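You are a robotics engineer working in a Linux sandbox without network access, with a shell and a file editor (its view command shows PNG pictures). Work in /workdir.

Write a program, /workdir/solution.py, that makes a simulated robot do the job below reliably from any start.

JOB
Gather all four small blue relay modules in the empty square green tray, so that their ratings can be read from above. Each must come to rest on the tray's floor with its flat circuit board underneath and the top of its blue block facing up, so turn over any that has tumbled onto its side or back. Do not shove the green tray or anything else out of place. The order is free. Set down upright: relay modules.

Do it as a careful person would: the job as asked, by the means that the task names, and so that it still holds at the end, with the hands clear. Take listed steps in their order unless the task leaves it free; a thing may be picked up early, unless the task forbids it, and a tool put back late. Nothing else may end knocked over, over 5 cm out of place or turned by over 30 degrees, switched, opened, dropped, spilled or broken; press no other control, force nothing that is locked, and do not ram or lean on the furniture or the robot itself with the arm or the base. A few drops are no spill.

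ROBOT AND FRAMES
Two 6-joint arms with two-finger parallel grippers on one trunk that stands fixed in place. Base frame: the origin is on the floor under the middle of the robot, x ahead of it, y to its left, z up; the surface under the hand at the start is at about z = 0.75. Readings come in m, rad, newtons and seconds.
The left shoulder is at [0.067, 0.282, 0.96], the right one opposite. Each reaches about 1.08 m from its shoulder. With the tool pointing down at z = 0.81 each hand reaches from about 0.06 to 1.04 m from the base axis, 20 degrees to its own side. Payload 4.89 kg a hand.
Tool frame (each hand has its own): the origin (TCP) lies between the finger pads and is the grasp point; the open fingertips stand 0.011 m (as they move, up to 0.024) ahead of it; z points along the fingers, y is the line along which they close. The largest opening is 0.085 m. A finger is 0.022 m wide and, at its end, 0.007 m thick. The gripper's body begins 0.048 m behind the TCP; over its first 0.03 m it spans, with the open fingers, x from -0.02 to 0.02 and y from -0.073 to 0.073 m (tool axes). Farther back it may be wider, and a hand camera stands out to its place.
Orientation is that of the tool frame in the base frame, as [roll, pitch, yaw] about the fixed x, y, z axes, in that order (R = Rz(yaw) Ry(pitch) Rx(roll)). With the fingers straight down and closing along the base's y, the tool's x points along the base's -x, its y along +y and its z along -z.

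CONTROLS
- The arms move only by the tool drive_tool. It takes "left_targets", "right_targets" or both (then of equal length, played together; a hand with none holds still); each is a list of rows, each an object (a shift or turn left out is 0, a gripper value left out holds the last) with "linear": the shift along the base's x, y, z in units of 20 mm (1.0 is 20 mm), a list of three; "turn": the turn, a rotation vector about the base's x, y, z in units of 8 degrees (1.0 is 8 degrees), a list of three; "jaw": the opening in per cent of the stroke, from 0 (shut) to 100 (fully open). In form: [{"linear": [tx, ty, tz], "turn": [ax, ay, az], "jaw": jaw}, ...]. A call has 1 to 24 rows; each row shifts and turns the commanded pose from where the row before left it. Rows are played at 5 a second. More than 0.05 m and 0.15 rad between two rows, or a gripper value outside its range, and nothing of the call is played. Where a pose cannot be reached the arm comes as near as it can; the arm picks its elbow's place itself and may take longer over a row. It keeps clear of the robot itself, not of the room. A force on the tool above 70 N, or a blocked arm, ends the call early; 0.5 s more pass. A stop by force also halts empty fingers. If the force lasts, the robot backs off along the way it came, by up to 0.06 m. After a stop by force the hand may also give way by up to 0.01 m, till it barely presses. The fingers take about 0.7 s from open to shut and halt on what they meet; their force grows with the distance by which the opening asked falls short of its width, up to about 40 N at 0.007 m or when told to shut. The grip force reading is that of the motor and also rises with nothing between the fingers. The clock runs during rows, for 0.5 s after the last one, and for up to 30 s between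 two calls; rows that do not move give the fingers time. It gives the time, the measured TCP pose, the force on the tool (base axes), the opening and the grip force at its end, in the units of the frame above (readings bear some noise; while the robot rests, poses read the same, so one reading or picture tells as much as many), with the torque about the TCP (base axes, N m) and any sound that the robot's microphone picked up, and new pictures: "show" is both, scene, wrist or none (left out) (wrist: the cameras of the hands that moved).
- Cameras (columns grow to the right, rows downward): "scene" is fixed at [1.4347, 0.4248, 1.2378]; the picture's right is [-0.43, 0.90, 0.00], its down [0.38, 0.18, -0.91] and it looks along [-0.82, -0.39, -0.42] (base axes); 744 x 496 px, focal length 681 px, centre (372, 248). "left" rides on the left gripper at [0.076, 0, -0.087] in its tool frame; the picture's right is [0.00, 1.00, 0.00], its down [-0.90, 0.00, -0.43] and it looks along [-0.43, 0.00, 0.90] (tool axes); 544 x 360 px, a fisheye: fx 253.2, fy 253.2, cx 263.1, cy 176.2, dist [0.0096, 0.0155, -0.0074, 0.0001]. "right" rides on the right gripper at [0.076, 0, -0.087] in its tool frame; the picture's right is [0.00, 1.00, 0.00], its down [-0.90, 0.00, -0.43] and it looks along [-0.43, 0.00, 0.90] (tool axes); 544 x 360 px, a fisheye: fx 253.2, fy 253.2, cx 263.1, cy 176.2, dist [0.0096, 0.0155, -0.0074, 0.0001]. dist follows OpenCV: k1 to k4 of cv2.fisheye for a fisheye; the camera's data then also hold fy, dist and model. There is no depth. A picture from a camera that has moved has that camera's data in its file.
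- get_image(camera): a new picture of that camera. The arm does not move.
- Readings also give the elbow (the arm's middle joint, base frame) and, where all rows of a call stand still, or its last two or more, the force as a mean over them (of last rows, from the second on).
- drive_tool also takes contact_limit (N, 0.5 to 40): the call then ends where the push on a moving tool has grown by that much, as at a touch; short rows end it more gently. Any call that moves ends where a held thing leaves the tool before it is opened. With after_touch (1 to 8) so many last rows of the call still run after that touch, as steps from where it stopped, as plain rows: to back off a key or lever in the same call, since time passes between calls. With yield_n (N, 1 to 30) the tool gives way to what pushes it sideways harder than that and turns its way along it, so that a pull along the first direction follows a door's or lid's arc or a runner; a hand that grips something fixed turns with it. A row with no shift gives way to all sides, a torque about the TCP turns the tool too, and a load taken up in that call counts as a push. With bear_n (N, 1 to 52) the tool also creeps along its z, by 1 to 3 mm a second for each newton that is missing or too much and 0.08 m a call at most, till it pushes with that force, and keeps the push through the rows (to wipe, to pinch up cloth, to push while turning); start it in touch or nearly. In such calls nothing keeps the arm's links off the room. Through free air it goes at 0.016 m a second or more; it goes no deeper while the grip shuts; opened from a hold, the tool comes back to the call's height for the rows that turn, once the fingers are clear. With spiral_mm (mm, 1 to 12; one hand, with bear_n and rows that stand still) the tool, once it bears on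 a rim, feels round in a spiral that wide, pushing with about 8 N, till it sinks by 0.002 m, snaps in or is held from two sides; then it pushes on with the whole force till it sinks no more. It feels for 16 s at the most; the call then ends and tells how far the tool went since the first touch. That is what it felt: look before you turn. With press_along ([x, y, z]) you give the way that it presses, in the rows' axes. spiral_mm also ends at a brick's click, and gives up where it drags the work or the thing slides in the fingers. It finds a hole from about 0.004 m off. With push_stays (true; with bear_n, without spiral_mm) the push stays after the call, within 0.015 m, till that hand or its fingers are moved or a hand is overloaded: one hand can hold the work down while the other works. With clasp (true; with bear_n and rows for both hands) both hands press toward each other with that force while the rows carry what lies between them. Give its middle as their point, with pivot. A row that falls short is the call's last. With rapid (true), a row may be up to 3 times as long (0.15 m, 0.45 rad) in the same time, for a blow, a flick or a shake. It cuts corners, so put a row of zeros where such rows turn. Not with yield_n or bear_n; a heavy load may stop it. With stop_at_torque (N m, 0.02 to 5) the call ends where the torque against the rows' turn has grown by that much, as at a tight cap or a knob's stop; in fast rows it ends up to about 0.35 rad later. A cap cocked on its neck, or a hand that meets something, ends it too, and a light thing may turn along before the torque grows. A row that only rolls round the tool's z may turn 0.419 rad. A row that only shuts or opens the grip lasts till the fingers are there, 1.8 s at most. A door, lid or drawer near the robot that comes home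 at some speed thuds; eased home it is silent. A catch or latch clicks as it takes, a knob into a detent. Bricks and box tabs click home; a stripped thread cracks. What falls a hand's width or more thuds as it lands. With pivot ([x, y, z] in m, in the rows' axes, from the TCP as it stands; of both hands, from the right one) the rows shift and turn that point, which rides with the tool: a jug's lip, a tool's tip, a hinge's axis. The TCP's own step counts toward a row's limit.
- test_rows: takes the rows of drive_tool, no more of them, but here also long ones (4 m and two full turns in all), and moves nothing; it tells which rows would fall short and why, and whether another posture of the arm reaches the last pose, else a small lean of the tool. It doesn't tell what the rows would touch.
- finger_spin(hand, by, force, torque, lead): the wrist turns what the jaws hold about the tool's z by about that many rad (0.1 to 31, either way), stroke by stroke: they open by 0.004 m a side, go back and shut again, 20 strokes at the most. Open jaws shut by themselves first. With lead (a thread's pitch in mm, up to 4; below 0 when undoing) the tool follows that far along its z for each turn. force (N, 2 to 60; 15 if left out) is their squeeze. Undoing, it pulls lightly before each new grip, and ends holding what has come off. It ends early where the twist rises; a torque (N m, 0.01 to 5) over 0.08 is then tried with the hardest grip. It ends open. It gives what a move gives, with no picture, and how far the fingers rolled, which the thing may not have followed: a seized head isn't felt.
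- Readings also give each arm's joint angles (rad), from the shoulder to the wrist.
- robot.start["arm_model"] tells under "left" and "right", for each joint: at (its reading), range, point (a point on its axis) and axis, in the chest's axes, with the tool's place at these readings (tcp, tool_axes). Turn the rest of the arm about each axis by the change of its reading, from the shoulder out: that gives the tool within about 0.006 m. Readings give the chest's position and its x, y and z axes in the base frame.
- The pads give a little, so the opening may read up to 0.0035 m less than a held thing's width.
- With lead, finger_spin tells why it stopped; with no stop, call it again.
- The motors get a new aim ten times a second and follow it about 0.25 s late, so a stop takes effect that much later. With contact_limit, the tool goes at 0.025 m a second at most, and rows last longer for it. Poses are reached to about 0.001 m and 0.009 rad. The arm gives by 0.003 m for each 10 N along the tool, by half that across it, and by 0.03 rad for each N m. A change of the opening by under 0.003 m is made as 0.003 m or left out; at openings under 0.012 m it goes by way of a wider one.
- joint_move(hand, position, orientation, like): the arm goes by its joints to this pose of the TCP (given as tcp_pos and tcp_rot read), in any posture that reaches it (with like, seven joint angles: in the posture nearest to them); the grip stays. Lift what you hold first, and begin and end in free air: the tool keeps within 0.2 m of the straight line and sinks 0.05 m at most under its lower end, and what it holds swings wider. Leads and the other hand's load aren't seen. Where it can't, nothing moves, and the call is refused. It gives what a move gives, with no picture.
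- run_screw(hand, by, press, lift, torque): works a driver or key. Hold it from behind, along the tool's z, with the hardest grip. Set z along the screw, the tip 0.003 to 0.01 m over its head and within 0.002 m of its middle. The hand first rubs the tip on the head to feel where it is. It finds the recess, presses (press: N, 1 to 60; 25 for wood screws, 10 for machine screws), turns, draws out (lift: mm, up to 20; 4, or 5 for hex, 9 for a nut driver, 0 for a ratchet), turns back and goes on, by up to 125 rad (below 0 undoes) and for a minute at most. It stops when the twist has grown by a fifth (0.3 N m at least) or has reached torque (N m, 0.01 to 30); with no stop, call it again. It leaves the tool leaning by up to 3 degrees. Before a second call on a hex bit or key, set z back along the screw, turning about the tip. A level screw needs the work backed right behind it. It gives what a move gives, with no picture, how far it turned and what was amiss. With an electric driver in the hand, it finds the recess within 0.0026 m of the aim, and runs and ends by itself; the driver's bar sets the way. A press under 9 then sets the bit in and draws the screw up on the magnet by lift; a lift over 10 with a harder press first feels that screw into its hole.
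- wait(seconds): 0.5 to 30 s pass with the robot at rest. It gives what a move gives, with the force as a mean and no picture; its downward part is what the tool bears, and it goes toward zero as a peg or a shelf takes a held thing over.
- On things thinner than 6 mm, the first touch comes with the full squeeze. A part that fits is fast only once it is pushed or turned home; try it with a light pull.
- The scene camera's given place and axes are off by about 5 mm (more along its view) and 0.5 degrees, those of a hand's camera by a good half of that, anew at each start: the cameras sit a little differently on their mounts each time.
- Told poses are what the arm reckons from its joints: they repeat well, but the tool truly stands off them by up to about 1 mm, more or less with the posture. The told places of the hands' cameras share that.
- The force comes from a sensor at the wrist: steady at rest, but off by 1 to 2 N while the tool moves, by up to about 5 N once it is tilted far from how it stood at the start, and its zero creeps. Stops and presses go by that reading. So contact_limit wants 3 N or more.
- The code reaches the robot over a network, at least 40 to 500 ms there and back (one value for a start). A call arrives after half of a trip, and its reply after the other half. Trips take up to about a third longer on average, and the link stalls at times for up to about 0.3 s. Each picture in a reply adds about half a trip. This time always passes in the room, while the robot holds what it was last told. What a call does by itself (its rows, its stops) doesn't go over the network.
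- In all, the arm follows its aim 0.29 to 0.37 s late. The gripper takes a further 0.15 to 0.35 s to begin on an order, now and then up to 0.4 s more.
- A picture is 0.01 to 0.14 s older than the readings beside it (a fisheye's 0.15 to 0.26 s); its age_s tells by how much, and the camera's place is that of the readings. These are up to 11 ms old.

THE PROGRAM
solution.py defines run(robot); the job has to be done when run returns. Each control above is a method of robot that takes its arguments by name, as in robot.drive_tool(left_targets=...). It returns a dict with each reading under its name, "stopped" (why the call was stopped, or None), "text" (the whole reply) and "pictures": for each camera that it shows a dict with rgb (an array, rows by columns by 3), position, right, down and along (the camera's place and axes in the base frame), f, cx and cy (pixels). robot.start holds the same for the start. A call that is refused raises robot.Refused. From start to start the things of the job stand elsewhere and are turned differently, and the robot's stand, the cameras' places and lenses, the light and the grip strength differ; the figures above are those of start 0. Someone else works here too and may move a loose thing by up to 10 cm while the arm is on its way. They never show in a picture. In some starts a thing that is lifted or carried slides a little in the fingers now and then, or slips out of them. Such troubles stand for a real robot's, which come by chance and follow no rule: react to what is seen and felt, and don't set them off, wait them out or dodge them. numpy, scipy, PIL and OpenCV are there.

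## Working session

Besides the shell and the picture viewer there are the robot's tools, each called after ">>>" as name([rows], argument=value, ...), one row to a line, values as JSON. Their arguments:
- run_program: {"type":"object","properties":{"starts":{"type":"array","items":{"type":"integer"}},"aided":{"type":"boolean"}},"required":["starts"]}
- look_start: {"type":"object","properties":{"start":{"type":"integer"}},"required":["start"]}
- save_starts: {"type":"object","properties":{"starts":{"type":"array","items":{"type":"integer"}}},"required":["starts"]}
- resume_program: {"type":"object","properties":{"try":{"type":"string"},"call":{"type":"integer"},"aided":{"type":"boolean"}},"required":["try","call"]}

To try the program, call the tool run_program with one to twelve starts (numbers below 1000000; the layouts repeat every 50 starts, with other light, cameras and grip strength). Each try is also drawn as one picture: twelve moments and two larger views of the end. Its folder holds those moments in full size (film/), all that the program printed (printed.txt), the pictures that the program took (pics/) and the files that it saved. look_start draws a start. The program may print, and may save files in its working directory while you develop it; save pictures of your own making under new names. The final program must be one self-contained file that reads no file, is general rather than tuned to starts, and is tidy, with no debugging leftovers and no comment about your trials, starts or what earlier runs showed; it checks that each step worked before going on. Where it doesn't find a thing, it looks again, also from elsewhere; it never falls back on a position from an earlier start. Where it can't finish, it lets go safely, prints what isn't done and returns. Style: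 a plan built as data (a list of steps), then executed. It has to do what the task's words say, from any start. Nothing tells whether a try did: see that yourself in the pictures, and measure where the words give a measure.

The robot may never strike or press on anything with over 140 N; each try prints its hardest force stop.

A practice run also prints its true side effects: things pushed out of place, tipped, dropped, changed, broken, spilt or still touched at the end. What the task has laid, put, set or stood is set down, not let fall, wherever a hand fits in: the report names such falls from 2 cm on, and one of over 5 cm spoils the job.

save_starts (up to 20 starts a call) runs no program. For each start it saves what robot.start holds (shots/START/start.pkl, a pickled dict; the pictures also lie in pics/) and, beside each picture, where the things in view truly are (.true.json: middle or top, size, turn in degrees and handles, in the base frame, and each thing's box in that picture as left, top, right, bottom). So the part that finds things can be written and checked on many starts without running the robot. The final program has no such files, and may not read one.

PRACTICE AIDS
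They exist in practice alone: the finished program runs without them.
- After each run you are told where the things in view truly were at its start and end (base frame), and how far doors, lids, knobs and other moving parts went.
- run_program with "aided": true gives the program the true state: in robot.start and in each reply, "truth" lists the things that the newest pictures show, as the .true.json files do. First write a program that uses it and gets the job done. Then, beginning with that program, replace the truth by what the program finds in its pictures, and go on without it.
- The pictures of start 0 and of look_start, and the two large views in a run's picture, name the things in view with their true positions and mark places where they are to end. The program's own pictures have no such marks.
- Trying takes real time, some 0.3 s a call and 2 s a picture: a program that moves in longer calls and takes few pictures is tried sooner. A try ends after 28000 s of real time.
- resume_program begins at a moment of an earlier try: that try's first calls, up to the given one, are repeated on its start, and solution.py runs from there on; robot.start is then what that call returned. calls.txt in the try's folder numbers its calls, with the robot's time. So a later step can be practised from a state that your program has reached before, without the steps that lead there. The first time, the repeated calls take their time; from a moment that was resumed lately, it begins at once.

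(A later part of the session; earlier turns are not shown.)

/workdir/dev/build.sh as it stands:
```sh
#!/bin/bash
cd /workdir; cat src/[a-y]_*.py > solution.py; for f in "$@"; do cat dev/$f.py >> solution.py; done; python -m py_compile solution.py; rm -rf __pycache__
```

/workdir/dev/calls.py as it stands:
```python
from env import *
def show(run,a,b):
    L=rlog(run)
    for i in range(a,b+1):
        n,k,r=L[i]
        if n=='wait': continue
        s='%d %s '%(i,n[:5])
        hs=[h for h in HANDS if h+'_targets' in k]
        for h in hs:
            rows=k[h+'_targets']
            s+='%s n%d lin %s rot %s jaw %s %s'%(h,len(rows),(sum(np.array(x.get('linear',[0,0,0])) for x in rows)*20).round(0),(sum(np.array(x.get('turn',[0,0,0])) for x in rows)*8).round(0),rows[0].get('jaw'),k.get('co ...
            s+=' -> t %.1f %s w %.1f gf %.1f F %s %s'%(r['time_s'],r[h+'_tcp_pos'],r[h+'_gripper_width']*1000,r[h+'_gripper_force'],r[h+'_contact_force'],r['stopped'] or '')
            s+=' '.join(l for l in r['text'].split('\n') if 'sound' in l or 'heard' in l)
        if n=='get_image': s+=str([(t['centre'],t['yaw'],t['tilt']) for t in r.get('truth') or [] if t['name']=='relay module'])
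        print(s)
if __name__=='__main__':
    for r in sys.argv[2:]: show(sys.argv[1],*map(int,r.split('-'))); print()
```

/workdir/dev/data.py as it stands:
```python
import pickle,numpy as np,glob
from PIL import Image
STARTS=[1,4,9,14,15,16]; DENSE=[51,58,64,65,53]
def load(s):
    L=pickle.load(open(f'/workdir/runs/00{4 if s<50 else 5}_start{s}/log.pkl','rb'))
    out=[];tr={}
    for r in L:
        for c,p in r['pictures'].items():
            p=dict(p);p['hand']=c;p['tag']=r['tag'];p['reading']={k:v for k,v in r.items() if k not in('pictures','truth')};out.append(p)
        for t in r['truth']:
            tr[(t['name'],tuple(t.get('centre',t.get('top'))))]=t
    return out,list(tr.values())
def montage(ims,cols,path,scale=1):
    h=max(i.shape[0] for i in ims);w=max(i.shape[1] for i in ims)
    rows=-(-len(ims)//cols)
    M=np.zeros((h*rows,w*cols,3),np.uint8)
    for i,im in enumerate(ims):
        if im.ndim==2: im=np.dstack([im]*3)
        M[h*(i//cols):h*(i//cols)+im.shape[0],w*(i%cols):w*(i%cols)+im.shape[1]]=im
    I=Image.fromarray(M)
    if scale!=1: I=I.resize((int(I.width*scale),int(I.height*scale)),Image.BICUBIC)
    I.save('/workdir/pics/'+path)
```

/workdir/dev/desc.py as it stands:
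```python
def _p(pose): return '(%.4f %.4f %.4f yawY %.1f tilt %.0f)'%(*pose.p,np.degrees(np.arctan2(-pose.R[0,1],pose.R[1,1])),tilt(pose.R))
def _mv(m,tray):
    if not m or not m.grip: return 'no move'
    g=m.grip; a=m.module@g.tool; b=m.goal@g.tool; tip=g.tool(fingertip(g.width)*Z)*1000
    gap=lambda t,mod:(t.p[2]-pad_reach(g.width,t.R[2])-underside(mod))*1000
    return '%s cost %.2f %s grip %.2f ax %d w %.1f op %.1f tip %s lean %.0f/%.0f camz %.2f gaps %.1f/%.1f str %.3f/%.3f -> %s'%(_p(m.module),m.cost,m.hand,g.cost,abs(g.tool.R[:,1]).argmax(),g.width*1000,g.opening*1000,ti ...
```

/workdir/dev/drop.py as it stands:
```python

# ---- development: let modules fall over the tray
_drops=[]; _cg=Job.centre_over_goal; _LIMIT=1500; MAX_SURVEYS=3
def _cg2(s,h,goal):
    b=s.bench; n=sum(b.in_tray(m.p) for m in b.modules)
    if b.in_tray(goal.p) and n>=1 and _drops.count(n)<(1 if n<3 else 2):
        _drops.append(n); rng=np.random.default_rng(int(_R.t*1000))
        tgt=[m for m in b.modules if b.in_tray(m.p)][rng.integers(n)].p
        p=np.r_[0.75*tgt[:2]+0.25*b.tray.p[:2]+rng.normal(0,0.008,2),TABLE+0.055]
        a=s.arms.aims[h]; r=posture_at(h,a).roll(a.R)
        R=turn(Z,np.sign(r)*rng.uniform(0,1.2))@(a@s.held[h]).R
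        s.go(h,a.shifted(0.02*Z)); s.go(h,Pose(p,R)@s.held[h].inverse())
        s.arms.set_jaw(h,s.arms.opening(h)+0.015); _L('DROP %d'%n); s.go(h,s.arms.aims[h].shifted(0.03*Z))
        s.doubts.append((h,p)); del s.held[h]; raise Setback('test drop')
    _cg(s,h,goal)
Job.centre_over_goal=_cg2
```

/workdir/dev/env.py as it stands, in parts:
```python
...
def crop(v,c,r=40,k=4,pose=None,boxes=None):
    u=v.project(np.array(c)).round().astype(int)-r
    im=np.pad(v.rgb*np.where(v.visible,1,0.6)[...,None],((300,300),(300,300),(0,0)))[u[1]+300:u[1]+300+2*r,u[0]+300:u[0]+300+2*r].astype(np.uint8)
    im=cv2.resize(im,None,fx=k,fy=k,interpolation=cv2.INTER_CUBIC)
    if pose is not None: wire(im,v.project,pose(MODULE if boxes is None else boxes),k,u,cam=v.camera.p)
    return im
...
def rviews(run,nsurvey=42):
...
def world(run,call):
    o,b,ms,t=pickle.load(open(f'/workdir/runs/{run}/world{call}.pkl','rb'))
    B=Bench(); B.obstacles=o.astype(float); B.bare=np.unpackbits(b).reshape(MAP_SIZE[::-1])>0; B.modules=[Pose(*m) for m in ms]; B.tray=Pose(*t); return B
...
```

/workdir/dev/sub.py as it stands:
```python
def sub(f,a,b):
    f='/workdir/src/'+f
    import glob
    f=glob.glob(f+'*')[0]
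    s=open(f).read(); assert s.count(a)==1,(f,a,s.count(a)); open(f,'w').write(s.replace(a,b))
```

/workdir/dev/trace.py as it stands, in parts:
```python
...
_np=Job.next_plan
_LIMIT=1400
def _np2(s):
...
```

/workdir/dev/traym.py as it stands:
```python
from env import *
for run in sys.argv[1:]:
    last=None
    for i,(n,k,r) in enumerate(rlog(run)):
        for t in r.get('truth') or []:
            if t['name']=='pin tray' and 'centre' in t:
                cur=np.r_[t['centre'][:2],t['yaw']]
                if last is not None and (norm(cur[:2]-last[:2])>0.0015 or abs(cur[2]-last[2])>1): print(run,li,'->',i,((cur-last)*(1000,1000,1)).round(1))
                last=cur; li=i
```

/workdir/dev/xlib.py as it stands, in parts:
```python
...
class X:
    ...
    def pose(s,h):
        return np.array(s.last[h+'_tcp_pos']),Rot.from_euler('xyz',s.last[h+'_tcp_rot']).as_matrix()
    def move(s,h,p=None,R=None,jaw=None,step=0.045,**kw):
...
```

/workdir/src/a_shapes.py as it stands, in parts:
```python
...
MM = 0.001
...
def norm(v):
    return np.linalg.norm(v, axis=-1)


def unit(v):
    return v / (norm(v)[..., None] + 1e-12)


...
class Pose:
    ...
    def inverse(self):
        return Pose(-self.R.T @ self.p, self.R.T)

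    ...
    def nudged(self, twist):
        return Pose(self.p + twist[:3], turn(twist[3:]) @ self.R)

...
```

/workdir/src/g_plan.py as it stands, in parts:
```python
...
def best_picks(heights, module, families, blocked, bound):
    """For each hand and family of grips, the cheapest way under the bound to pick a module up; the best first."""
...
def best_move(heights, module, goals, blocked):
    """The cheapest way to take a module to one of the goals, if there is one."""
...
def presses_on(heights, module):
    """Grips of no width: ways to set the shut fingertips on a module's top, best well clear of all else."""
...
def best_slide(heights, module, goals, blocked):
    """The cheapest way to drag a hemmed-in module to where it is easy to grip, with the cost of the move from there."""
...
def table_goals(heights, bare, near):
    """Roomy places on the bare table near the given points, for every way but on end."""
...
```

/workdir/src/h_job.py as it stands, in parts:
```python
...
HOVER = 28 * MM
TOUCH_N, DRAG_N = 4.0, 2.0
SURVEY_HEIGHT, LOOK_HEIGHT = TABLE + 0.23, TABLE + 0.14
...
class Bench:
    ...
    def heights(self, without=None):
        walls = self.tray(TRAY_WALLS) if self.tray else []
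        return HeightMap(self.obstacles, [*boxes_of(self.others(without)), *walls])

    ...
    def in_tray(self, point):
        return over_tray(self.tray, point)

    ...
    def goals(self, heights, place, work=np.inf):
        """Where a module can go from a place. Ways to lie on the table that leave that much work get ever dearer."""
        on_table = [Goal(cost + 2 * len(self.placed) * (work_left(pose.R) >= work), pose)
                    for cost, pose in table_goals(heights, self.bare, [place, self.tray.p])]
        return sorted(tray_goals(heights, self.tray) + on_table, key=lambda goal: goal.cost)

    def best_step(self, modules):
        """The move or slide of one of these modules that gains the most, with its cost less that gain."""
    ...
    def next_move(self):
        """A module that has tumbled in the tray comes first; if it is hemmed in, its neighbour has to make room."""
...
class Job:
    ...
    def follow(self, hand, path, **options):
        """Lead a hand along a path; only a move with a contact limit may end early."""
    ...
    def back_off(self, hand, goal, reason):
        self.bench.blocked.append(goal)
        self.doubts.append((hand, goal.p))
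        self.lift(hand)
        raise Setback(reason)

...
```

```bash
cd /workdir/runs; for s in 215 216 200; do echo == $s; grep 'MOVE\|!!\|DROP\|limit\|drag' 021_start$s/notes.txt | sed 's/tip \[[^]]*\]//; s/camz.*str [0-9./]*//; s/yawY //g; s/tilt /t/g; s/0\.\([0-9][0-9][0-9]\)[0-9]/.\1/g' | tail -22 | cut -c1-170; done
```

```text
== 215
 339   604 MOVE (.662 .288 .758 173.0 t0) cost -5.32 left grip 0.02 ax 0 w 15.0 op 30.0  lean 0/0  -> (.018 .022 .010 180.0 t0)
 375   665 MOVE (.571 .045 .758 41.0 t94) cost -3.00 left grip 5.26 ax 1 w 30.3 op 45.3  lean 57/37  -> (.660 .310 .758 180.0 t0)
 387   686 MOVE (.572 .046 .758 41.0 t94) cost -3.01 left grip 5.26 ax 1 w 30.3 op 45.3  lean 57/37  -> (.660 .310 .758 180.0 t0)
 420   752 MOVE (.660 .310 .758 -179.9 t0) cost -4.89 left grip 0.02 ax 0 w 15.0 op 30.0  lean 0/0  -> (-.018 .022 .010 180.0 t0)
 437   790 DROP 2
 452   808 MOVE (.617 .203 .760 -135.3 t180) cost 1.80 left grip 0.66 ax 0 w 0.0 op 0.0  lean 0/0  -> (-.026 .015 .010 -90.5 t180)
 461   845 drag left tcp [.625 .208 .793] w 0.0 F [0.5, 0.8, 2.9] 
 478   865 MOVE (.621 .208 .760 -134.9 t180) cost -0.82 left grip 1.25 ax 0 w 17.0 op 24.0  lean 0/0  -> (.660 .310 .758 180.0 t180)
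 509   927 MOVE (.660 .310 .758 179.9 t180) cost -6.18 left grip 2.32 ax 1 w 39.0 op 54.0  lean 33/53  -> (.660 .310 .758 -30.0 t94)
 542   990 MOVE (.660 .312 .758 -29.6 t94) cost -3.84 left grip 5.13 ax 1 w 30.3 op 45.3  lean 57/37  -> (.660 .310 .758 -0.0 t0)
 577  1055 MOVE (.660 .309 .758 0.5 t0) cost -5.33 left grip 0.02 ax 0 w 15.0 op 30.0  lean 0/0  -> (-.018 .022 .010 0.0 t0)
 614  1120 MOVE (.778 .114 .758 -38.6 t0) cost 3.57 left grip 1.18 ax 1 w 30.3 op 45.3  lean 22/22  -> (.690 .310 .758 -0.0 t0)
 628  1145 MOVE (.779 .115 .758 -38.0 t0) cost 3.64 left grip 1.23 ax 1 w 30.3 op 45.3  lean 22/22  -> (.690 .310 .758 -0.0 t0)
 661  1210 MOVE (.689 .310 .758 -0.0 t0) cost -4.86 left grip 0.02 ax 0 w 15.0 op 30.0  lean 0/0  -> (.018 -.022 .010 0.0 t0)
 678  1246 DROP 3
 692  1263 MOVE (.629 .175 .760 147.5 t94) cost -0.33 left grip 1.02 ax 1 w 39.0 op 54.0  lean 0/0  -> (.660 .310 .758 150.0 t94)
 726  1342 MOVE (.660 .311 .758 148.5 t94) cost -3.96 left grip 5.13 ax 1 w 30.3 op 45.3  lean 57/37  -> (.660 .310 .758 -0.0 t0)
 759  1406 MOVE (.661 .309 .758 -0.2 t0) cost -4.88 left grip 0.02 ax 0 w 15.0 op 30.0  lean 0/0  -> (.018 -.022 .010 -0.0 t0)
 776  1443 DROP 3
 790  1459 MOVE (.635 .211 .760 -46.9 t0) cost 42.84 left grip 0.84 ax 1 w 30.3 op 45.3  lean 22/22  -> (.660 .310 .758 -0.0 t0)
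 799  1494 !! lower: the fingers met something before they were around the module
 813  1511 time limit
== 216
 420   692 drag left tcp [.642 .195 .793] w 0.0 F [-0.8, -0.4, 0.4] 
 438   710 MOVE (.635 .198 .760 -45.9 t94) cost -2.85 left grip 0.04 ax 2 w 16.0 op 31.0  lean 4/4  -> (.735 .325 .758 -90.0 t94)
 469   764 MOVE (.659 .310 .758 -0.2 t0) cost -5.30 left grip 0.03 ax 0 w 15.0 op 30.0  lean 5/5  -> (-.018 .022 .010 -0.0 t0)
 504   820 MOVE (.734 .326 .758 -90.2 t94) cost -3.49 left grip 5.26 ax 1 w 30.3 op 45.3  lean 57/37  -> (.705 .355 .758 180.0 t0)
 539   880 MOVE (.704 .355 .758 -179.8 t0) cost -4.86 left grip 0.02 ax 0 w 15.0 op 30.0  lean 0/0  -> (.018 -.022 .010 180.0 t0)
 574   935 MOVE (.570 .046 .758 40.7 t94) cost 1.91 left grip 5.64 ax 1 w 30.3 op 45.3  lean 52/42  -> (.465 -.095 .758 150.0 t0)
 587   954 MOVE (.573 .044 .758 40.6 t94) cost 1.59 left grip 5.64 ax 1 w 30.3 op 45.3  lean 52/42  -> (.465 -.095 .758 150.0 t0)
 618  1001 MOVE (.564 .040 .758 14.6 t94) cost 0.63 right grip 5.64 ax 1 w 30.3 op 45.3  lean 52/42  -> (.465 -.095 .758 -150.0 t0)
 654  1070 MOVE (.465 -.095 .758 -150.3 t0) cost -3.55 left grip 0.53 ax 0 w 15.0 op 30.0  lean 22/22  -> (.018 .022 .010 180.0 t0)
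 671  1108 !! carry: the module slipped out of the fingers
 688  1125 MOVE (.500 -.055 .758 -158.0 t0) cost -3.12 left grip 0.02 ax 0 w 15.0 op 30.0  lean 0/0  -> (.018 .022 .010 -0.0 t0)
 702  1142 MOVE (.500 -.055 .758 -157.8 t0) cost -3.12 left grip 0.02 ax 0 w 15.0 op 30.0  lean 0/0  -> (.018 .022 .010 -0.0 t0)
 721  1179 DROP 3
 735  1193 MOVE (.604 .169 .760 132.1 t0) cost 17.80 left grip 8.58 ax 1 w 18.8 op 25.8  lean 5/5  -> (.705 .355 .758 180.0 t0)
 765  1255 MOVE (.585 .181 .760 134.0 t180) cost 2.63 left grip 1.21 ax 0 w 0.0 op 0.0  lean 0/0  -> (-.014 -.017 .010 178.9 t180)
 774  1289 !! drag: a move was refused: row 1 steps farther than a row can; nothing moved
 774  1289 MOVE (.585 .181 .760 134.0 t180) cost 2.75 left grip 1.21 ax 0 w 0.0 op 0.0  lean 0/0  -> (-.014 -.017 .010 178.9 t180)
 786  1327 drag left tcp [.613 .176 .793] w 0.0 F [-1.1, -1.2, 2.2] 
 802  1343 MOVE (.609 .178 .760 134.3 t180) cost -1.41 left grip 1.25 ax 0 w 17.0 op 24.0  lean 0/0  -> (.615 .295 .758 180.0 t180)
 835  1406 MOVE (.703 .355 .758 179.8 t0) cost -5.32 left grip 0.02 ax 0 w 15.0 op 30.0  lean 0/0  -> (-.018 -.022 .010 180.0 t0)
 872  1461 MOVE (.642 .204 .760 -43.8 t0) cost -11.35 left grip 0.03 ax 0 w 15.0 op 30.0  lean 0/0  -> (-.018 .022 .010 0.0 t0)
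 908  1517 time limit
== 200
 315   596 MOVE (.680 .101 .777 -97.2 t0) cost -11.31 left grip 0.02 ax 0 w 15.0 op 30.0  lean 0/0  -> (.018 .022 .010 0.0 t0)
 355   676 MOVE (.605 .009 .758 40.7 t94) cost -1.07 left grip 5.26 ax 1 w 30.3 op 45.3  lean 57/37  -> (.720 .265 .758 150.0 t0)
 368   699 MOVE (.608 .008 .758 40.3 t94) cost -1.16 left grip 5.13 ax 1 w 30.3 op 45.3  lean 57/37  -> (.720 .265 .758 150.0 t0)
 403   772 MOVE (.720 .264 .758 150.3 t0) cost -4.85 left grip 0.02 ax 0 w 15.0 op 30.0  lean 0/0  -> (-.018 .022 .010 180.0 t0)
 416   803 !! carry: the module slipped out of the fingers
 430   820 MOVE (.704 .223 .758 143.4 t0) cost -4.86 left grip 0.02 ax 0 w 15.0 op 30.0  lean 0/0  -> (-.018 .022 .010 180.0 t0)
 442   843 MOVE (.704 .224 .758 143.7 t0) cost -4.86 left grip 0.02 ax 0 w 15.0 op 30.0  lean 0/0  -> (-.018 .022 .010 180.0 t0)
 460   881 DROP 3
 475   902 MOVE (.645 .118 .760 137.6 t180) cost 3.93 left grip 2.10 ax 0 w 0.0 op 0.0  lean 0/0  -> (-.001 -.005 .010 -177.0 t180)
 486   951 drag left tcp [.665 .135 .793] w 0.0 F [-0.1, 0.7, 0.7] 
 504   975 MOVE (.660 .138 .760 124.7 t180) cost 3.64 left grip 0.48 ax 0 w 0.0 op 0.0  lean 0/0  -> (-.011 .015 .010 170.5 t180)
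 515  1025 drag left tcp [.666 .159 .793] w 0.0 F [1.4, 0.8, 2.4] 
 531  1046 MOVE (.669 .162 .760 123.6 t180) cost -0.22 left grip 1.30 ax 0 w 17.0 op 24.0  lean 5/5  -> (.720 .265 .758 120.0 t180)
 563  1118 MOVE (.720 .263 .758 119.8 t180) cost -5.93 left grip 2.43 ax 1 w 39.0 op 54.0  lean 53/33  -> (.720 .265 .758 60.0 t94)
 596  1186 MOVE (.722 .263 .758 60.9 t94) cost -3.74 left grip 5.13 ax 1 w 30.3 op 45.3  lean 57/37  -> (.720 .265 .758 -30.0 t0)
 630  1258 MOVE (.719 .265 .758 -30.4 t0) cost -4.37 left grip 0.03 ax 0 w 15.0 op 30.0  lean 5/5  -> (-.018 .022 .010 0.0 t0)
 647  1304 DROP 3
 662  1324 MOVE (.652 .124 .767 17.2 t115) cost 3.45 left grip 3.42 ax 2 w 9.9 op 16.9  lean 44/52  -> (.720 .265 .758 -150.0 t94)
 697  1404 MOVE (.670 .106 .760 -48.9 t0) cost -8.39 left grip 0.00 ax 0 w 0.0 op 0.0  lean 0/0  -> (.012 -.027 .010 -3.0 t0)
 708  1449 drag left tcp [.656 .114 .793] w 0.0 F [0.6, 0.5, 3.8] 
 723  1469 MOVE (.722 .263 .758 -152.1 t94) cost -3.15 left grip 5.64 ax 1 w 30.3 op 45.3  lean 52/42  -> (.720 .265 .758 120.0 t0)
 755  1539 time limit
```

```bash
cd /workdir/dev; export OMP_NUM_THREADS=1; cat > t48.py <<'EOF'
from env import *
ims=[]
for run,c in [('021_start215',790),('021_start216',735)]:
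  B=world(run,c); B.first_tray=B.tray; print(run,c)
  print('  ',[_p(B.tray.inverse()@m) for m in B.modules])
  for m in B.modules:
    if B.in_tray(m.p):
        H=B.heights(without=m); G=B.goals(H,m.p)
        print(_p(B.tray.inverse()@m))
        t=time.time(); mv=best_move(H,m,G,[]); print('   move',_mv(mv,B.tray)[40:],'%.0fs'%(time.time()-t))
        pr=best_picks(H, m, [list(presses_on(H, m))], [], 100); print('   press',[(round(p.cost,1),round(p.grip.cost,1)) for p in pr])
        t=time.time(); mv=best_slide(H,m,G,[]); print('   slide',_mv(mv,B.tray)[40:],'%.0fs'%(time.time()-t))
  V,_=rviews(run); W=[v for v in V if v.call<=c][-4:]
  ims.append(np.hstack([crop(v,B.tray.p,r=75,k=2) for v in W]))
cv2.imwrite('pics/b.png',np.vstack(ims)[...,::-1])
EOF
python t48.py | sed 's/tip \[[^]]*\]//; s/camz.*str [0-9./]*//'
```

```text
021_start215 790
   ['(-0.0197 0.0252 0.0107 yawY -2.0 tilt 0)', '(-0.0178 -0.0266 0.0107 yawY 180.0 tilt 0)', '(0.0249 0.0230 0.0107 yawY -174.9 tilt 0)', '(0.0011 0.0270 0.0101 yawY -7.2 tilt 94)']
(-0.0197 0.0252 0.0107 yawY -2.0 tilt 0)
   move  cost 43.14 left grip 0.84 ax 1 w 30.3 op 45.3  lean 22/22  -> (0.6600 0.3100 0.7587 yawY -0.0 tilt 0) 3s
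   press [(np.float64(1.5), np.float64(1.2)), (np.float64(1.6), np.float64(1.2))]
   slide  cost 14.07 left grip 1.21 ax 0 w 0.0 op 0.0  lean 0/0  -> (-0.0259 0.0104 0.0107 yawY -2.0 tilt 0) 3s
(-0.0178 -0.0266 0.0107 yawY 180.0 tilt 0)
   move  cost 1.53 left grip 0.92 ax 0 w 15.0 op 22.0  lean 0/0  -> (-0.0180 -0.0222 0.0107 yawY 180.0 tilt 0) 2s
   press [(np.float64(0.3), np.float64(0.0)), (np.float64(0.4), np.float64(0.0))]
   slide  cost 2.60 left grip 0.00 ax 1 w 0.0 op 0.0  lean 0/0  -> (-0.0121 -0.0209 0.0107 yawY 180.0 tilt 0) 2s
(0.0249 0.0230 0.0107 yawY -174.9 tilt 0)
   move  cost 11.30 left grip 7.14 ax 1 w 18.8 op 33.8  lean 0/0  -> (0.0180 -0.0222 0.0107 yawY 180.0 tilt 0) 2s
   press [(np.float64(0.5), np.float64(0.2)), (np.float64(0.6), np.float64(0.2))]
   slide  cost 11.31 left grip 0.18 ax 0 w 0.0 op 0.0  lean 0/0  -> (0.0248 -0.0010 0.0107 yawY -174.9 tilt 0) 3s
(0.0011 0.0270 0.0101 yawY -7.2 tilt 94)
   move ) cost 53.43 left grip 10.27 ax 2 w 9.9 op 16.9  lean 30/30  -> (0.6600 0.3100 0.7581 yawY -90.0 tilt 94) 2s
   press [(np.float64(1.5), np.float64(1.2)), (np.float64(1.6), np.float64(1.2))]
   slide  0s
021_start216 735
   ['(-0.0129 0.0275 0.0107 yawY 1.8 tilt 0)', '(0.0208 -0.0204 0.0107 yawY -179.9 tilt 0)', '(-0.0368 -0.0270 0.0103 yawY 178.9 tilt 180)', '(-0.0151 -0.0227 0.0107 yawY 177.0 tilt 0)']
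(-0.0129 0.0275 0.0107 yawY 1.8 tilt 0)
   move  cost 0.65 left grip 0.02 ax 0 w 15.0 op 30.0  lean 0/0  -> (-0.0180 0.0222 0.0107 yawY -0.0 tilt 0) 2s
   press [(np.float64(0.3), np.float64(0.0)), (np.float64(0.5), np.float64(0.0))]
   slide  cost 2.64 left grip 0.00 ax 1 w 0.0 op 0.0  lean 0/0  -> (-0.0129 0.0195 0.0107 yawY 1.8 tilt 0) 2s
(0.0208 -0.0204 0.0107 yawY -179.9 tilt 0)
   move  cost 5.57 left grip 0.92 ax 0 w 15.0 op 22.0  lean 0/0  -> (0.0180 -0.0222 0.0107 yawY 180.0 tilt 0) 2s
   press [(np.float64(0.3), np.float64(0.0)), (np.float64(0.4), np.float64(0.0))]
   slide  cost 7.49 left grip 0.00 ax 1 w 0.0 op 0.0  lean 0/0  -> (0.0147 -0.0056 0.0107 yawY -179.9 tilt 0) 3s
(-0.0368 -0.0270 0.0103 yawY 178.9 tilt 180)
   move  3s
   press [(np.float64(3.4), np.float64(2.7)), (np.float64(3.5), np.float64(2.7))]
   slide  0s
(-0.0151 -0.0227 0.0107 yawY 177.0 tilt 0)
   move  cost 12.29 left grip 8.58 ax 1 w 18.8 op 25.8  lean 5/5  -> (0.0180 0.0222 0.0107 yawY 180.0 tilt 0) 2s
   press [(np.float64(1.0), np.float64(0.7)), (np.float64(1.0), np.float64(0.7))]
   slide  cost 12.60 left grip 0.66 ax 0 w 0.0 op 0.0  lean 0/0  -> (-0.0090 -0.0079 0.0107 yawY 177.0 tilt 0) 3s
```

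View /workdir/dev/pics/b.png

```text
The path /workdir/dev/pics/b.png does not exist. Please provide a valid path.
```

View /workdir/dev/pics/b.png

```text
The path /workdir/dev/pics/b.png does not exist. Please provide a valid path.
```

```bash
ls /workdir/dev/pics /workdir/pics 2>&1 | head
```

```text
ls: cannot access '/workdir/dev/pics': No such file or directory
/workdir/pics:
a.png
b.png
cA.png
cB.png
cC.png
fing.png
fing0.png
fing4.png
```

```bash
cd /workdir/dev; export OMP_NUM_THREADS=1; cat > e3.py <<'EOF'
from sub import sub
sub('h_','''    def best_step(self, modules):
        """The move or slide of one of these modules that gains the most, with its cost less that gain."""''',
'''    def best_step(self, modules, to_table=False):
        """The move or slide of one of these modules that gains the most, with its cost less that gain."""''')
sub('h_','''            for search in (best_move, best_slide) if stray''','''            goals = [goal for goal in goals if not (to_table and self.in_tray(goal.pose.p))]
            for search in (best_move, best_slide) if stray''')
sub('h_','''        """A module that has tumbled in the tray comes first; if it is hemmed in, its neighbour has to make room."""''',
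'''        """A module that has tumbled in the tray comes first; if it is hemmed in, a neighbour has to make room."""''')
sub('h_','''        if tumbled and (move is None or move.cost > 14) and any(map(self.seated, self.modules)):
            neighbour = min(filter(self.seated, self.modules), key=lambda module: norm(module.p - tumbled[0].p))
            heights = self.heights(without=neighbour)
            return best_move(heights, neighbour, table_goals(heights, self.bare, [self.tray.p]), self.blocked) or move
''','''        if tumbled and (move is None or move.cost > 14):
            gaps = {module: norm(module.p - tumbled[0].p) for module in filter(self.seated, self.modules)}
            neighbours = [module for module, gap in gaps.items() if gap < 1.3 * min(gaps.values())]
            return self.best_step(neighbours, to_table=True) or move
''')
sub('h_','np.outer(0.22 * np.sin(rows * np.pi / 4), Z)','np.outer(0.2 * np.sin(rows * np.pi / 4), Z)')
EOF
python e3.py; cat > t49.py <<'EOF'
from env import *
ims=[]
for run,c in [('021_start215',790),('021_start216',735)]:
  B=world(run,c); B.first_tray=B.tray; print(run,c,_mv(B.next_move(),B.tray))
  V,_=rviews(run); W=[v for v in V if v.call<=c][-4:]
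  ims.append(np.hstack([crop(v,B.tray.p,r=75,k=2) for v in W]))
cv2.imwrite('/workdir/pics/b.png',np.vstack(ims)[...,::-1])
EOF
python t49.py | sed 's/tip \[[^]]*\]//; s/camz.*str [0-9./]*//'; python calls.py 021_start216 772-776 | cut -c1-400
```

```text
021_start215 790 (0.6650 0.1780 0.7607 yawY 140.3 tilt 0) cost -0.69 left grip 0.18 ax 0 w 0.0 op 0.0  lean 0/0  -> (0.0248 -0.0010 0.0107 yawY -174.9 tilt 0)
021_start216 735 (0.6043 0.1691 0.7607 yawY 132.1 tilt 0) cost 6.43 left grip 8.58 ax 1 w 18.8 op 25.8  lean 5/5  -> (0.7050 0.3550 0.7587 yawY 180.0 tilt 0)
772 drive left n1 lin [0 0 0] rot [0 0 0] jaw 0.0  -> t 1278.1 [0.5891, 0.1783, 0.8214] w 0.0 gf 27.0 F [-0.7, 0.0, 0.4] 
773 drive left n24 lin [  0.   0. -35.] rot [-0. -0. -0.] jaw None 4.0 -> t 1283.1 [0.5891, 0.1782, 0.7937] w 0.0 gf 26.8 F [-1.2, -0.8, 1.1] stopped in row 22 (left hand): the force on the tool changed by as much as was asked; the commanded pose now lies on the row's line, as far along as the tool got
774 drive left n24 lin [11. -5.  0.] rot [-0.  0. -0.] jaw None  -> t 1288.7 [0.6008, 0.1739, 0.7873] w 0.0 gf 26.6 F [-0.2, -0.3, 0.6] 
775 drive left n2 lin [ 0.  0. 57.] rot [-0. -0. -0.] jaw None  -> t 1298.5 [0.6011, 0.1736, 0.8444] w 0.0 gf 26.7 F [0.0, -0.1, 0.3] 
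776 drive left n1 lin [0 0 0] rot [0 0 0] jaw 35.29411764705882  -> t 1300.0 [0.601, 0.1735, 0.8446] w 30.0 gf 0.0 F [0.0, -0.2, -0.1] 
```

View /workdir/pics/b.png

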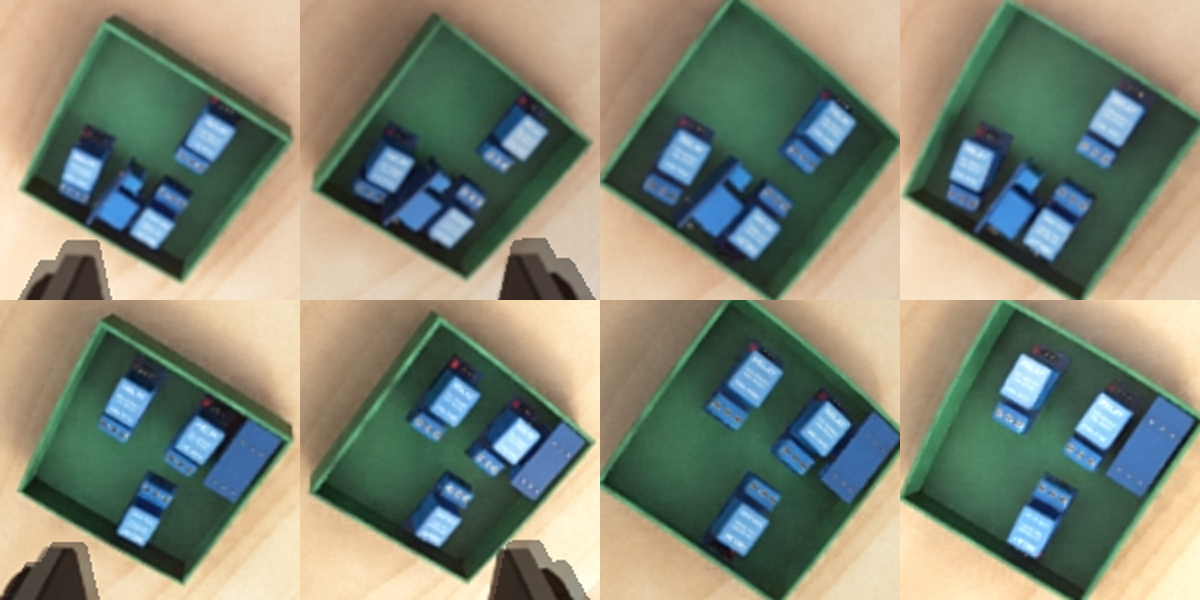

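```bash
cd /workdir/dev; python - <<'EOF'
from sub import sub
sub('h_','''        rows = np.arange(1, round(norm(shift) / (0.5 * MM)) + 1)
        twists = np.c_[np.outer(rows / rows[-1], shift), np.outer(0.2 * np.sin(rows * np.pi / 4), Z)]
        self.follow(hand, [self.arms.aims[hand].nudged(twist) for twist in twists], bear_n=DRAG_N)
''','''        start, shares = self.arms.aims[hand], np.arange(1, 17) / 16
        twists = np.c_[np.outer(shares, STROKE * unit(shift)), np.outer(0.21 * np.sin(4 * np.pi * shares), Z)]
        for _ in range(round(norm(shift) / STROKE)):
            self.follow(hand, [self.arms.aims[hand].nudged(twist) for twist in twists], bear_n=DRAG_N)
            if self.arms.aims[hand].p[2] < start.p[2] - 3 * MM:
                self.back_off(hand, start, "the fingertips sank past the module's top")
''')
sub('g_','np.outer((8, 16, 24), R @ X) * MM','np.outer((1, 2, 3), STROKE * R @ X)')
sub('g_','''RELEASE_GAP = 6 * MM
''','''RELEASE_GAP = 6 * MM
STROKE = 8 * MM  # a module is slid by whole strokes
''')
EOF
./build.sh desc trace rec; grep -n 'get_image' ../runs/021_start215/calls.txt | awk -F: '$1>785 && $1<795' ; grep -n 'get_image' ../runs/021_start200/calls.txt | awk -F: '$1>470 && $1<480'
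```

```text
787:787 1456.2 s get_image
790:790 1459.4 s get_image
472:472 898.3 s get_image
475:475 902.0 s get_image
```

>>> resume_program(try="021_start215", call=790, aided=true)

```text
start 215: the program ran to its end; ended at 1592 s after 91 calls; force stops 0; side effects: relay tipped; picture: runs/022_start215/film.png
truly, at the start (base frame, m): relay module middle [0.806, -0.212, 0.762], turned -51.0 degrees; pin tray top [0.629, 0.177, 0.752], turned -135.0 degrees; relay module middle [0.571, 0.046, 0.758], turned -139.0 degrees; relay module middle [0.779, 0.114, 0.759], turned -38.0 degrees; relay module middle [0.309, -0.025, 0.759], turned -18.0 degrees; fuse carrier middle [0.602, -0.177, 0.813], turned -135.0 degrees; usb cable middle [0.625, -0.319, 0.782]; pulse dial middle [0.569, -0.13, 0.805], turned to -60.0 degrees (shut -120.0, open 120.0); pliers handle middle [0.572, -0.268, 0.755], turned to 0.0 degrees (shut 0.0, open 30.0); sensor wire middle [0.694, -0.323, 0.773]; sensor wire middle [0.697, -0.321, 0.773]; two-pin connector middle [0.606, -0.31, 0.752], turned -136.0 degrees; long-nose pliers middle [0.54, -0.28, 0.755], turned 139.0 degrees; coil lead middle [0.68, -0.438, 0.818]; driver power plug middle [0.691, -0.091, 0.817], turned -135.0 degrees; bright copper coil middle [0.686, -0.399, 0.789], turned -11.0 degrees
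truly, at the end (base frame, m): relay module middle [0.664, 0.176, 0.761], turned 141.0 degrees; pin tray top [0.63, 0.178, 0.752], turned -135.0 degrees; relay module middle [0.634, 0.21, 0.761], turned -47.0 degrees; relay module middle [0.65, 0.196, 0.76], turned 128.0 degrees; relay module middle [0.598, 0.172, 0.761], turned 135.0 degrees; coil lead middle [0.448, -0.531, 0.796]; steel ball middle [0.478, -0.578, 0.798], turned -135.0 degrees; taped coil middle [0.482, -0.554, 0.789], turned -98.0 degrees; speckled track curve middle [0.518, -0.689, 0.787], turned -135.0 degrees; jumper wire middle [0.621, -0.569, 0.796]; jumper wire middle [0.634, -0.587, 0.799]; charcoal track curve middle [0.56, -0.436, 0.783], turned -135.0 degrees; jumper wire middle [0.636, -0.575, 0.791]; controller board middle [0.603, -0.548, 0.757], turned 5.0 degrees; usb plug middle [0.599, -0.494, 0.759], turned 5.0 degrees; sensor wire middle [0.425, -0.358, 0.754]
truly, parts that move: pulse dial turns from -120 (shut) to 120 (open) degrees: -60 at the start, -60 to -60 on the way, -60 at the end; pliers handle turns from 0 (shut) to 30 (open) degrees: 0 at the start, 0 to 0 on the way, 0 at the end; fire button slides from 0 (shut) to 2 (open) mm: -0 at the start, -0 to -0 on the way, -0 at the end; auto switch turns from 8 (shut) to -8 (open) degrees: 8 at the start, 8 to 8 on the way, 8 at the end; arm switch turns from 8 (shut) to -8 (open) degrees: 8 at the start, 8 to 8 on the way, 8 at the end; volts dial turns from -120 (shut) to 120 (open) degrees: 0 at the start, 0 to 0 on the way, 0 at the end; supply power switch turns from 8 (shut) to -8 (open) degrees: 8 at the start, 8 to 8 on the way, 8 at the end; front long box flap turns from 0 (shut) to 190 (open) degrees: 229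 at the start, 229 to 229 on the way, 229 at the end
Not done: 4 of the relay modules aren't upright in the tray; 0 weren't found.
```

>>> resume_program(try="021_start216", call=735, aided=true)

```text
start 216: the program ran to its end; ended at 1446 s after 162 calls; force stops 0; side effects: none; picture: runs/023_start216/film.png
truly, at the start (base frame, m): relay module middle [0.806, -0.212, 0.762], turned -51.0 degrees; pin tray top [0.629, 0.177, 0.752], turned -135.0 degrees; relay module middle [0.571, 0.046, 0.758], turned -139.0 degrees; relay module middle [0.626, 0.059, 0.759], turned 33.0 degrees; relay module middle [0.544, 0.214, 0.759], turned 112.0 degrees; fuse carrier middle [0.602, -0.177, 0.813], turned -135.0 degrees; driver power plug middle [0.691, -0.091, 0.817], turned -135.0 degrees; pulse dial middle [0.569, -0.13, 0.805], turned to -60.0 degrees (shut -120.0, open 120.0); usb cable middle [0.625, -0.319, 0.782]; sensor wire middle [0.697, -0.322, 0.773]; fire button middle [0.593, -0.093, 0.797], slid to -0.0 (shut 0.0, open 0.002); sensor wire middle [0.694, -0.324, 0.773]; auto switch middle [0.617, -0.068, 0.8], turned to 8.0 degrees (shut 8.0, open -8.0); coil driver middle [0.619, -0.11, 0.781], turned -135.0 degrees; paper clip middle [0.756, -0.202, 0.75], turned -135.0 degrees; arm switch middle [0.641, -0.044, 0.8], turned to 8.0 degrees (shut 8.0, open -8.0)
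truly, at the end (base frame, m): relay module middle [0.629, 0.147, 0.761], turned 135.0 degrees; pin tray top [0.628, 0.177, 0.752], turned -135.0 degrees; relay module middle [0.66, 0.31, 0.759], turned 0.0 degrees; relay module middle [0.64, 0.204, 0.761], turned -41.0 degrees; relay module middle [0.61, 0.163, 0.761], turned 142.0 degrees; coil lead middle [0.448, -0.531, 0.796]; steel ball middle [0.478, -0.579, 0.798], turned -135.0 degrees; taped coil middle [0.482, -0.555, 0.789], turned -98.0 degrees; speckled track curve middle [0.518, -0.689, 0.787], turned -135.0 degrees; jumper wire middle [0.621, -0.569, 0.796]; jumper wire middle [0.633, -0.587, 0.799]; charcoal track curve middle [0.56, -0.436, 0.783], turned -135.0 degrees; jumper wire middle [0.636, -0.575, 0.791]; controller board middle [0.603, -0.548, 0.757], turned 5.0 degrees; usb plug middle [0.598, -0.494, 0.759], turned 5.0 degrees; sensor wire middle [0.425, -0.358, 0.754]
truly, parts that move: pulse dial turns from -120 (shut) to 120 (open) degrees: -60 at the start, -60 to -60 on the way, -60 at the end; fire button slides from 0 (shut) to 2 (open) mm: -0 at the start, -0 to -0 on the way, -0 at the end; auto switch turns from 8 (shut) to -8 (open) degrees: 8 at the start, 8 to 8 on the way, 8 at the end; arm switch turns from 8 (shut) to -8 (open) degrees: 8 at the start, 8 to 8 on the way, 8 at the end; pliers handle turns from 0 (shut) to 30 (open) degrees: 0 at the start, 0 to 0 on the way, 0 at the end; volts dial turns from -120 (shut) to 120 (open) degrees: 0 at the start, 0 to 0 on the way, 0 at the end; supply power switch turns from 8 (shut) to -8 (open) degrees: 8 at the start, 8 to 8 on the way, 8 at the end; front long box flap turns from 0 (shut) to 190 (open) degrees: 229 at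 the start, 229 to 229 on the way, 229 at the end
Not done: 1 of the relay modules aren't upright in the tray; 0 weren't found.
```

```bash
cd /workdir/dev; sed -i 's/^_LIMIT=1400/_LIMIT=2900/' trace.py; sed -i 's/_LIMIT=1500/_LIMIT=2400/' drop.py; ./build.sh desc trace rec
```

```text
(no output)
```

>>> resume_program(try="021_start215", call=790, aided=true)

```text
start 215: the program ran to its end; ended at 2353 s after 449 calls; force stops 0; side effects: none; picture: runs/024_start215/film.png
truly, at the start (base frame, m): relay module middle [0.806, -0.212, 0.762], turned -51.0 degrees; pin tray top [0.629, 0.177, 0.752], turned -135.0 degrees; relay module middle [0.571, 0.046, 0.758], turned -139.0 degrees; relay module middle [0.779, 0.114, 0.759], turned -38.0 degrees; relay module middle [0.309, -0.025, 0.759], turned -18.0 degrees; fuse carrier middle [0.602, -0.177, 0.813], turned -135.0 degrees; usb cable middle [0.625, -0.319, 0.782]; pulse dial middle [0.569, -0.13, 0.805], turned to -60.0 degrees (shut -120.0, open 120.0); pliers handle middle [0.572, -0.268, 0.755], turned to 0.0 degrees (shut 0.0, open 30.0); sensor wire middle [0.694, -0.323, 0.773]; sensor wire middle [0.697, -0.321, 0.773]; two-pin connector middle [0.606, -0.31, 0.752], turned -136.0 degrees; long-nose pliers middle [0.54, -0.28, 0.755], turned 139.0 degrees; coil lead middle [0.68, -0.438, 0.818]; driver power plug middle [0.691, -0.091, 0.817], turned -135.0 degrees; bright copper coil middle [0.686, -0.399, 0.789], turned -11.0 degrees
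truly, at the end (base frame, m): relay module middle [0.659, 0.18, 0.761], turned 135.0 degrees; pin tray top [0.629, 0.178, 0.752], turned -135.0 degrees; relay module middle [0.631, 0.206, 0.761], turned -51.0 degrees; relay module middle [0.627, 0.149, 0.761], turned 135.0 degrees; relay module middle [0.597, 0.171, 0.761], turned 135.0 degrees; coil lead middle [0.448, -0.531, 0.796]; steel ball middle [0.478, -0.578, 0.798], turned -135.0 degrees; taped coil middle [0.482, -0.554, 0.789], turned -98.0 degrees; sensor wire middle [0.546, -0.575, 0.792]; speckled track curve middle [0.518, -0.689, 0.787], turned -135.0 degrees; jumper wire middle [0.621, -0.569, 0.796]; jumper wire middle [0.634, -0.587, 0.799]; charcoal track curve middle [0.56, -0.436, 0.783], turned -135.0 degrees; jumper wire middle [0.636, -0.575, 0.791]; controller board middle [0.603, -0.548, 0.757], turned 5.0 degrees; usb plug middle [0.599, -0.494, 0.759], turned 5.0 degrees
truly, parts that move: pulse dial turns from -120 (shut) to 120 (open) degrees: -60 at the start, -60 to -60 on the way, -60 at the end; pliers handle turns from 0 (shut) to 30 (open) degrees: 0 at the start, 0 to 0 on the way, 0 at the end; volts dial turns from -120 (shut) to 120 (open) degrees: 0 at the start, 0 to 0 on the way, 0 at the end; supply power switch turns from 8 (shut) to -8 (open) degrees: 8 at the start, 8 to 8 on the way, 8 at the end; arm switch turns from 8 (shut) to -8 (open) degrees: 8 at the start, 8 to 8 on the way, 8 at the end; auto switch turns from 8 (shut) to -8 (open) degrees: 8 at the start, 8 to 8 on the way, 8 at the end; fire button slides from 0 (shut) to 2 (open) mm: -0 at the start, -0 to -0 on the way, -0 at the end; front long box flap turns from 0 (shut) to 190 (open) degrees: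 229 at the start, 229 to 229 on the way, 229 at the end
All four relay modules stand upright in the tray.
```

```bash
cd /workdir/runs; for r in 023_start216 024_start215; do echo == $r; grep 'MOVE\|!!\|DROP\|limit\|drag\|touch' $r/notes.txt | sed 's/tip \[[^]]*\]//; s/camz.*str [0-9./]*//; s/yawY //g; s/tilt /t/g; s/0\.\([0-9][0-9][0-9]\)[0-9]/.\1/g' | tail -26 | cut -c1-170; done; cd ../dev; python traym.py 023_start216 024_start215
```

```text
== 023_start216
 101  1321 MOVE (.581 .184 .761 134.7 t169) cost 8.32 left grip 4.50 ax 0 w 0.0 op 0.0  lean 0/0  -> (-.038 -.012 .011 179.5 t169)
 110  1352 touch left tcp [.584 .181 .793] w 0.0 F [-1.1, -0.8, 0.9] stop
 112  1359 drag left tcp [.597 .194 .793] w 0.0 F [-0.1, -0.8, 2.8] 
 127  1375 MOVE (.598 .192 .760 135.6 t180) cost 11.72 left grip 1.37 ax 1 w 39.0 op 46.0  lean 10/10  -> (.660 .310 .758 180.0 t180)
 160  1437 time limit
== 024_start215
 112  1657 drag left tcp [.643 .151 .793] w 0.0 F [-0.7, -0.4, 2.7] 
 129  1678 MOVE (.651 .197 .760 -52.0 t94) cost 2.40 left grip 1.21 ax 2 w 0.0 op 0.0  lean 0/0  -> (.001 .003 .010 -7.1 t94)
 137  1706 touch left tcp [.652 .192 .792] w 0.0 F [0.1, 0.7, 1.7] stop
 140  1718 drag left tcp [.633 .173 .792] w 0.0 F [0.0, 0.6, 2.9] 
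 156  1737 MOVE (.633 .186 .760 -45.8 t94) cost -0.28 left grip 2.32 ax 1 w 39.0 op 46.0  lean 0/0  -> (.660 .310 .758 -30.0 t94)
 190  1810 MOVE (.630 .212 .760 -49.7 t0) cost -8.97 left grip 0.00 ax 1 w 0.0 op 0.0  lean 0/0  -> (-.012 .013 .010 -4.7 t0)
 198  1841 touch left tcp [.631 .213 .793] w 0.0 F [-0.5, 0.2, 0.8] stop
 200  1849 drag left tcp [.631 .197 .793] w 0.0 F [0.2, 0.1, 3.3] 
 215  1868 MOVE (.660 .162 .760 124.5 t0) cost -5.70 left grip 0.18 ax 0 w 0.0 op 0.0  lean 0/0  -> (.022 -.000 .010 169.4 t0)
 223  1898 touch left tcp [.657 .161 .793] w 0.0 F [0.4, 0.0, 1.9] stop
 225  1906 drag left tcp [.641 .161 .793] w 0.0 F [-0.4, -0.3, 3.5] 
 240  1924 MOVE (.660 .310 .758 -29.8 t94) cost -3.86 left grip 5.26 ax 1 w 30.3 op 45.3  lean 57/37  -> (.660 .310 .758 180.0 t0)
 272  1992 MOVE (.657 .160 .760 115.8 t0) cost -3.13 left grip 0.18 ax 0 w 0.0 op 0.0  lean 0/0  -> (.026 .001 .010 160.7 t0)
 280  2017 touch left tcp [.652 .160 .793] w 0.0 F [0.3, 0.1, 0.2] stop
 281  2022 drag left tcp [.644 .160 .793] w 0.0 F [0.5, -0.2, 0.2] 
 299  2044 MOVE (.655 .160 .760 114.2 t0) cost -6.17 left grip 0.00 ax 0 w 0.0 op 0.0  lean 0/0  -> (.023 .002 .010 159.1 t0)
 309  2077 touch left tcp [.650 .159 .793] w 0.0 F [0.1, 0.5, 1.2] stop
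 310  2081 drag left tcp [.642 0.162  .793] w 0.0 F [0.1, 0.0, 0.4] 
 325  2098 MOVE (.651 .160 .760 114.3 t0) cost -7.52 left grip 0.18 ax 1 w 0.0 op 0.0  lean 0/0  -> (.021 .001 .010 159.2 t0)
 334  2129 touch left tcp [0.647  .160 0.793 ] w 0.0 F [0.5, 0.1, 1.4] stop
 335  2133 drag left tcp [0.639  .163 .793] w 0.0 F [0.9, 0.6, 0.7] 
 351  2153 MOVE (.650 .161 .760 113.5 t0) cost -7.92 left grip 0.00 ax 1 w 0.0 op 0.0  lean 0/0  -> (.020 .000 .010 158.4 t0)
 359  2184 touch left tcp [.647 .159 .793] w 0.0 F [0.3, 0.2, 1.3] stop
 360  2188 drag left tcp [.639 .162 .793] w 0.0 F [0.0, -0.5, 3.3] 
 375  2206 MOVE (.647 .164 .760 116.2 t0) cost -8.34 left grip 1.23 ax 0 w 15.0 op 22.0  lean 0/0  -> (.018 .022 .010 180.0 t0)
 412  2279 MOVE (.660 .310 .758 -179.4 t0) cost -4.87 left grip 0.02 ax 0 w 15.0 op 30.0  lean 0/0  -> (.018 -.022 .010 180.0 t0)
```

```bash
cd /workdir/dev; sed -i 's/^TOUCH_N, DRAG_N = 4.0, 2.0/TOUCH_N, DRAG_N = 4.0, 3.0/' ../src/h_job.py; ./build.sh desc trace rec
```

```text
(no output)
```

>>> resume_program(try="021_start215", call=790, aided=true)

```text
start 215: the program ran to its end; ended at 2117 s after 343 calls; force stops 0; side effects: none; picture: runs/025_start215/film.png
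truly, at the start (base frame, m): relay module middle [0.806, -0.212, 0.762], turned -51.0 degrees; pin tray top [0.629, 0.177, 0.752], turned -135.0 degrees; relay module middle [0.571, 0.046, 0.758], turned -139.0 degrees; relay module middle [0.779, 0.114, 0.759], turned -38.0 degrees; relay module middle [0.309, -0.025, 0.759], turned -18.0 degrees; fuse carrier middle [0.602, -0.177, 0.813], turned -135.0 degrees; usb cable middle [0.625, -0.319, 0.782]; pulse dial middle [0.569, -0.13, 0.805], turned to -60.0 degrees (shut -120.0, open 120.0); pliers handle middle [0.572, -0.268, 0.755], turned to 0.0 degrees (shut 0.0, open 30.0); sensor wire middle [0.694, -0.323, 0.773]; sensor wire middle [0.697, -0.321, 0.773]; two-pin connector middle [0.606, -0.31, 0.752], turned -136.0 degrees; long-nose pliers middle [0.54, -0.28, 0.755], turned 139.0 degrees; coil lead middle [0.68, -0.438, 0.818]; driver power plug middle [0.691, -0.091, 0.817], turned -135.0 degrees; bright copper coil middle [0.686, -0.399, 0.789], turned -11.0 degrees
truly, at the end (base frame, m): relay module middle [0.657, 0.178, 0.761], turned 135.0 degrees; pin tray top [0.627, 0.175, 0.752], turned -136.0 degrees; relay module middle [0.631, 0.207, 0.761], turned -48.0 degrees; relay module middle [0.625, 0.146, 0.761], turned 135.0 degrees; relay module middle [0.595, 0.169, 0.761], turned 135.0 degrees; coil lead middle [0.448, -0.531, 0.796]; steel ball middle [0.478, -0.578, 0.798], turned -135.0 degrees; taped coil middle [0.482, -0.554, 0.789], turned -98.0 degrees; speckled track curve middle [0.518, -0.689, 0.787], turned -135.0 degrees; jumper wire middle [0.621, -0.569, 0.796]; jumper wire middle [0.634, -0.587, 0.799]; charcoal track curve middle [0.56, -0.436, 0.783], turned -135.0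 degrees; jumper wire middle [0.636, -0.575, 0.791]; controller board middle [0.603, -0.548, 0.757], turned 5.0 degrees; usb plug middle [0.599, -0.494, 0.759], turned 5.0 degrees; sensor wire middle [0.425, -0.358, 0.754]
truly, parts that move: pulse dial turns from -120 (shut) to 120 (open) degrees: -60 at the start, -60 to -60 on the way, -60 at the end; pliers handle turns from 0 (shut) to 30 (open) degrees: 0 at the start, 0 to 0 on the way, 0 at the end; volts dial turns from -120 (shut) to 120 (open) degrees: 0 at the start, 0 to 0 on the way, 0 at the end; supply power switch turns from 8 (shut) to -8 (open) degrees: 8 at the start, 8 to 8 on the way, 8 at the end; arm switch turns from 8 (shut) to -8 (open) degrees: 8 at the start, 8 to 8 on the way, 8 at the end; auto switch turns from 8 (shut) to -8 (open) degrees: 8 at the start, 8 to 8 on the way, 8 at the end; fire button slides from 0 (shut) to 2 (open) mm: -0 at the start, -0 to -0 on the way, -0 at the end; front long box flap turns from 0 (shut) to 190 (open) degrees: 229 at the start, 229 to 229 on the way, 229 at the end
All four relay modules stand upright in the tray.
```

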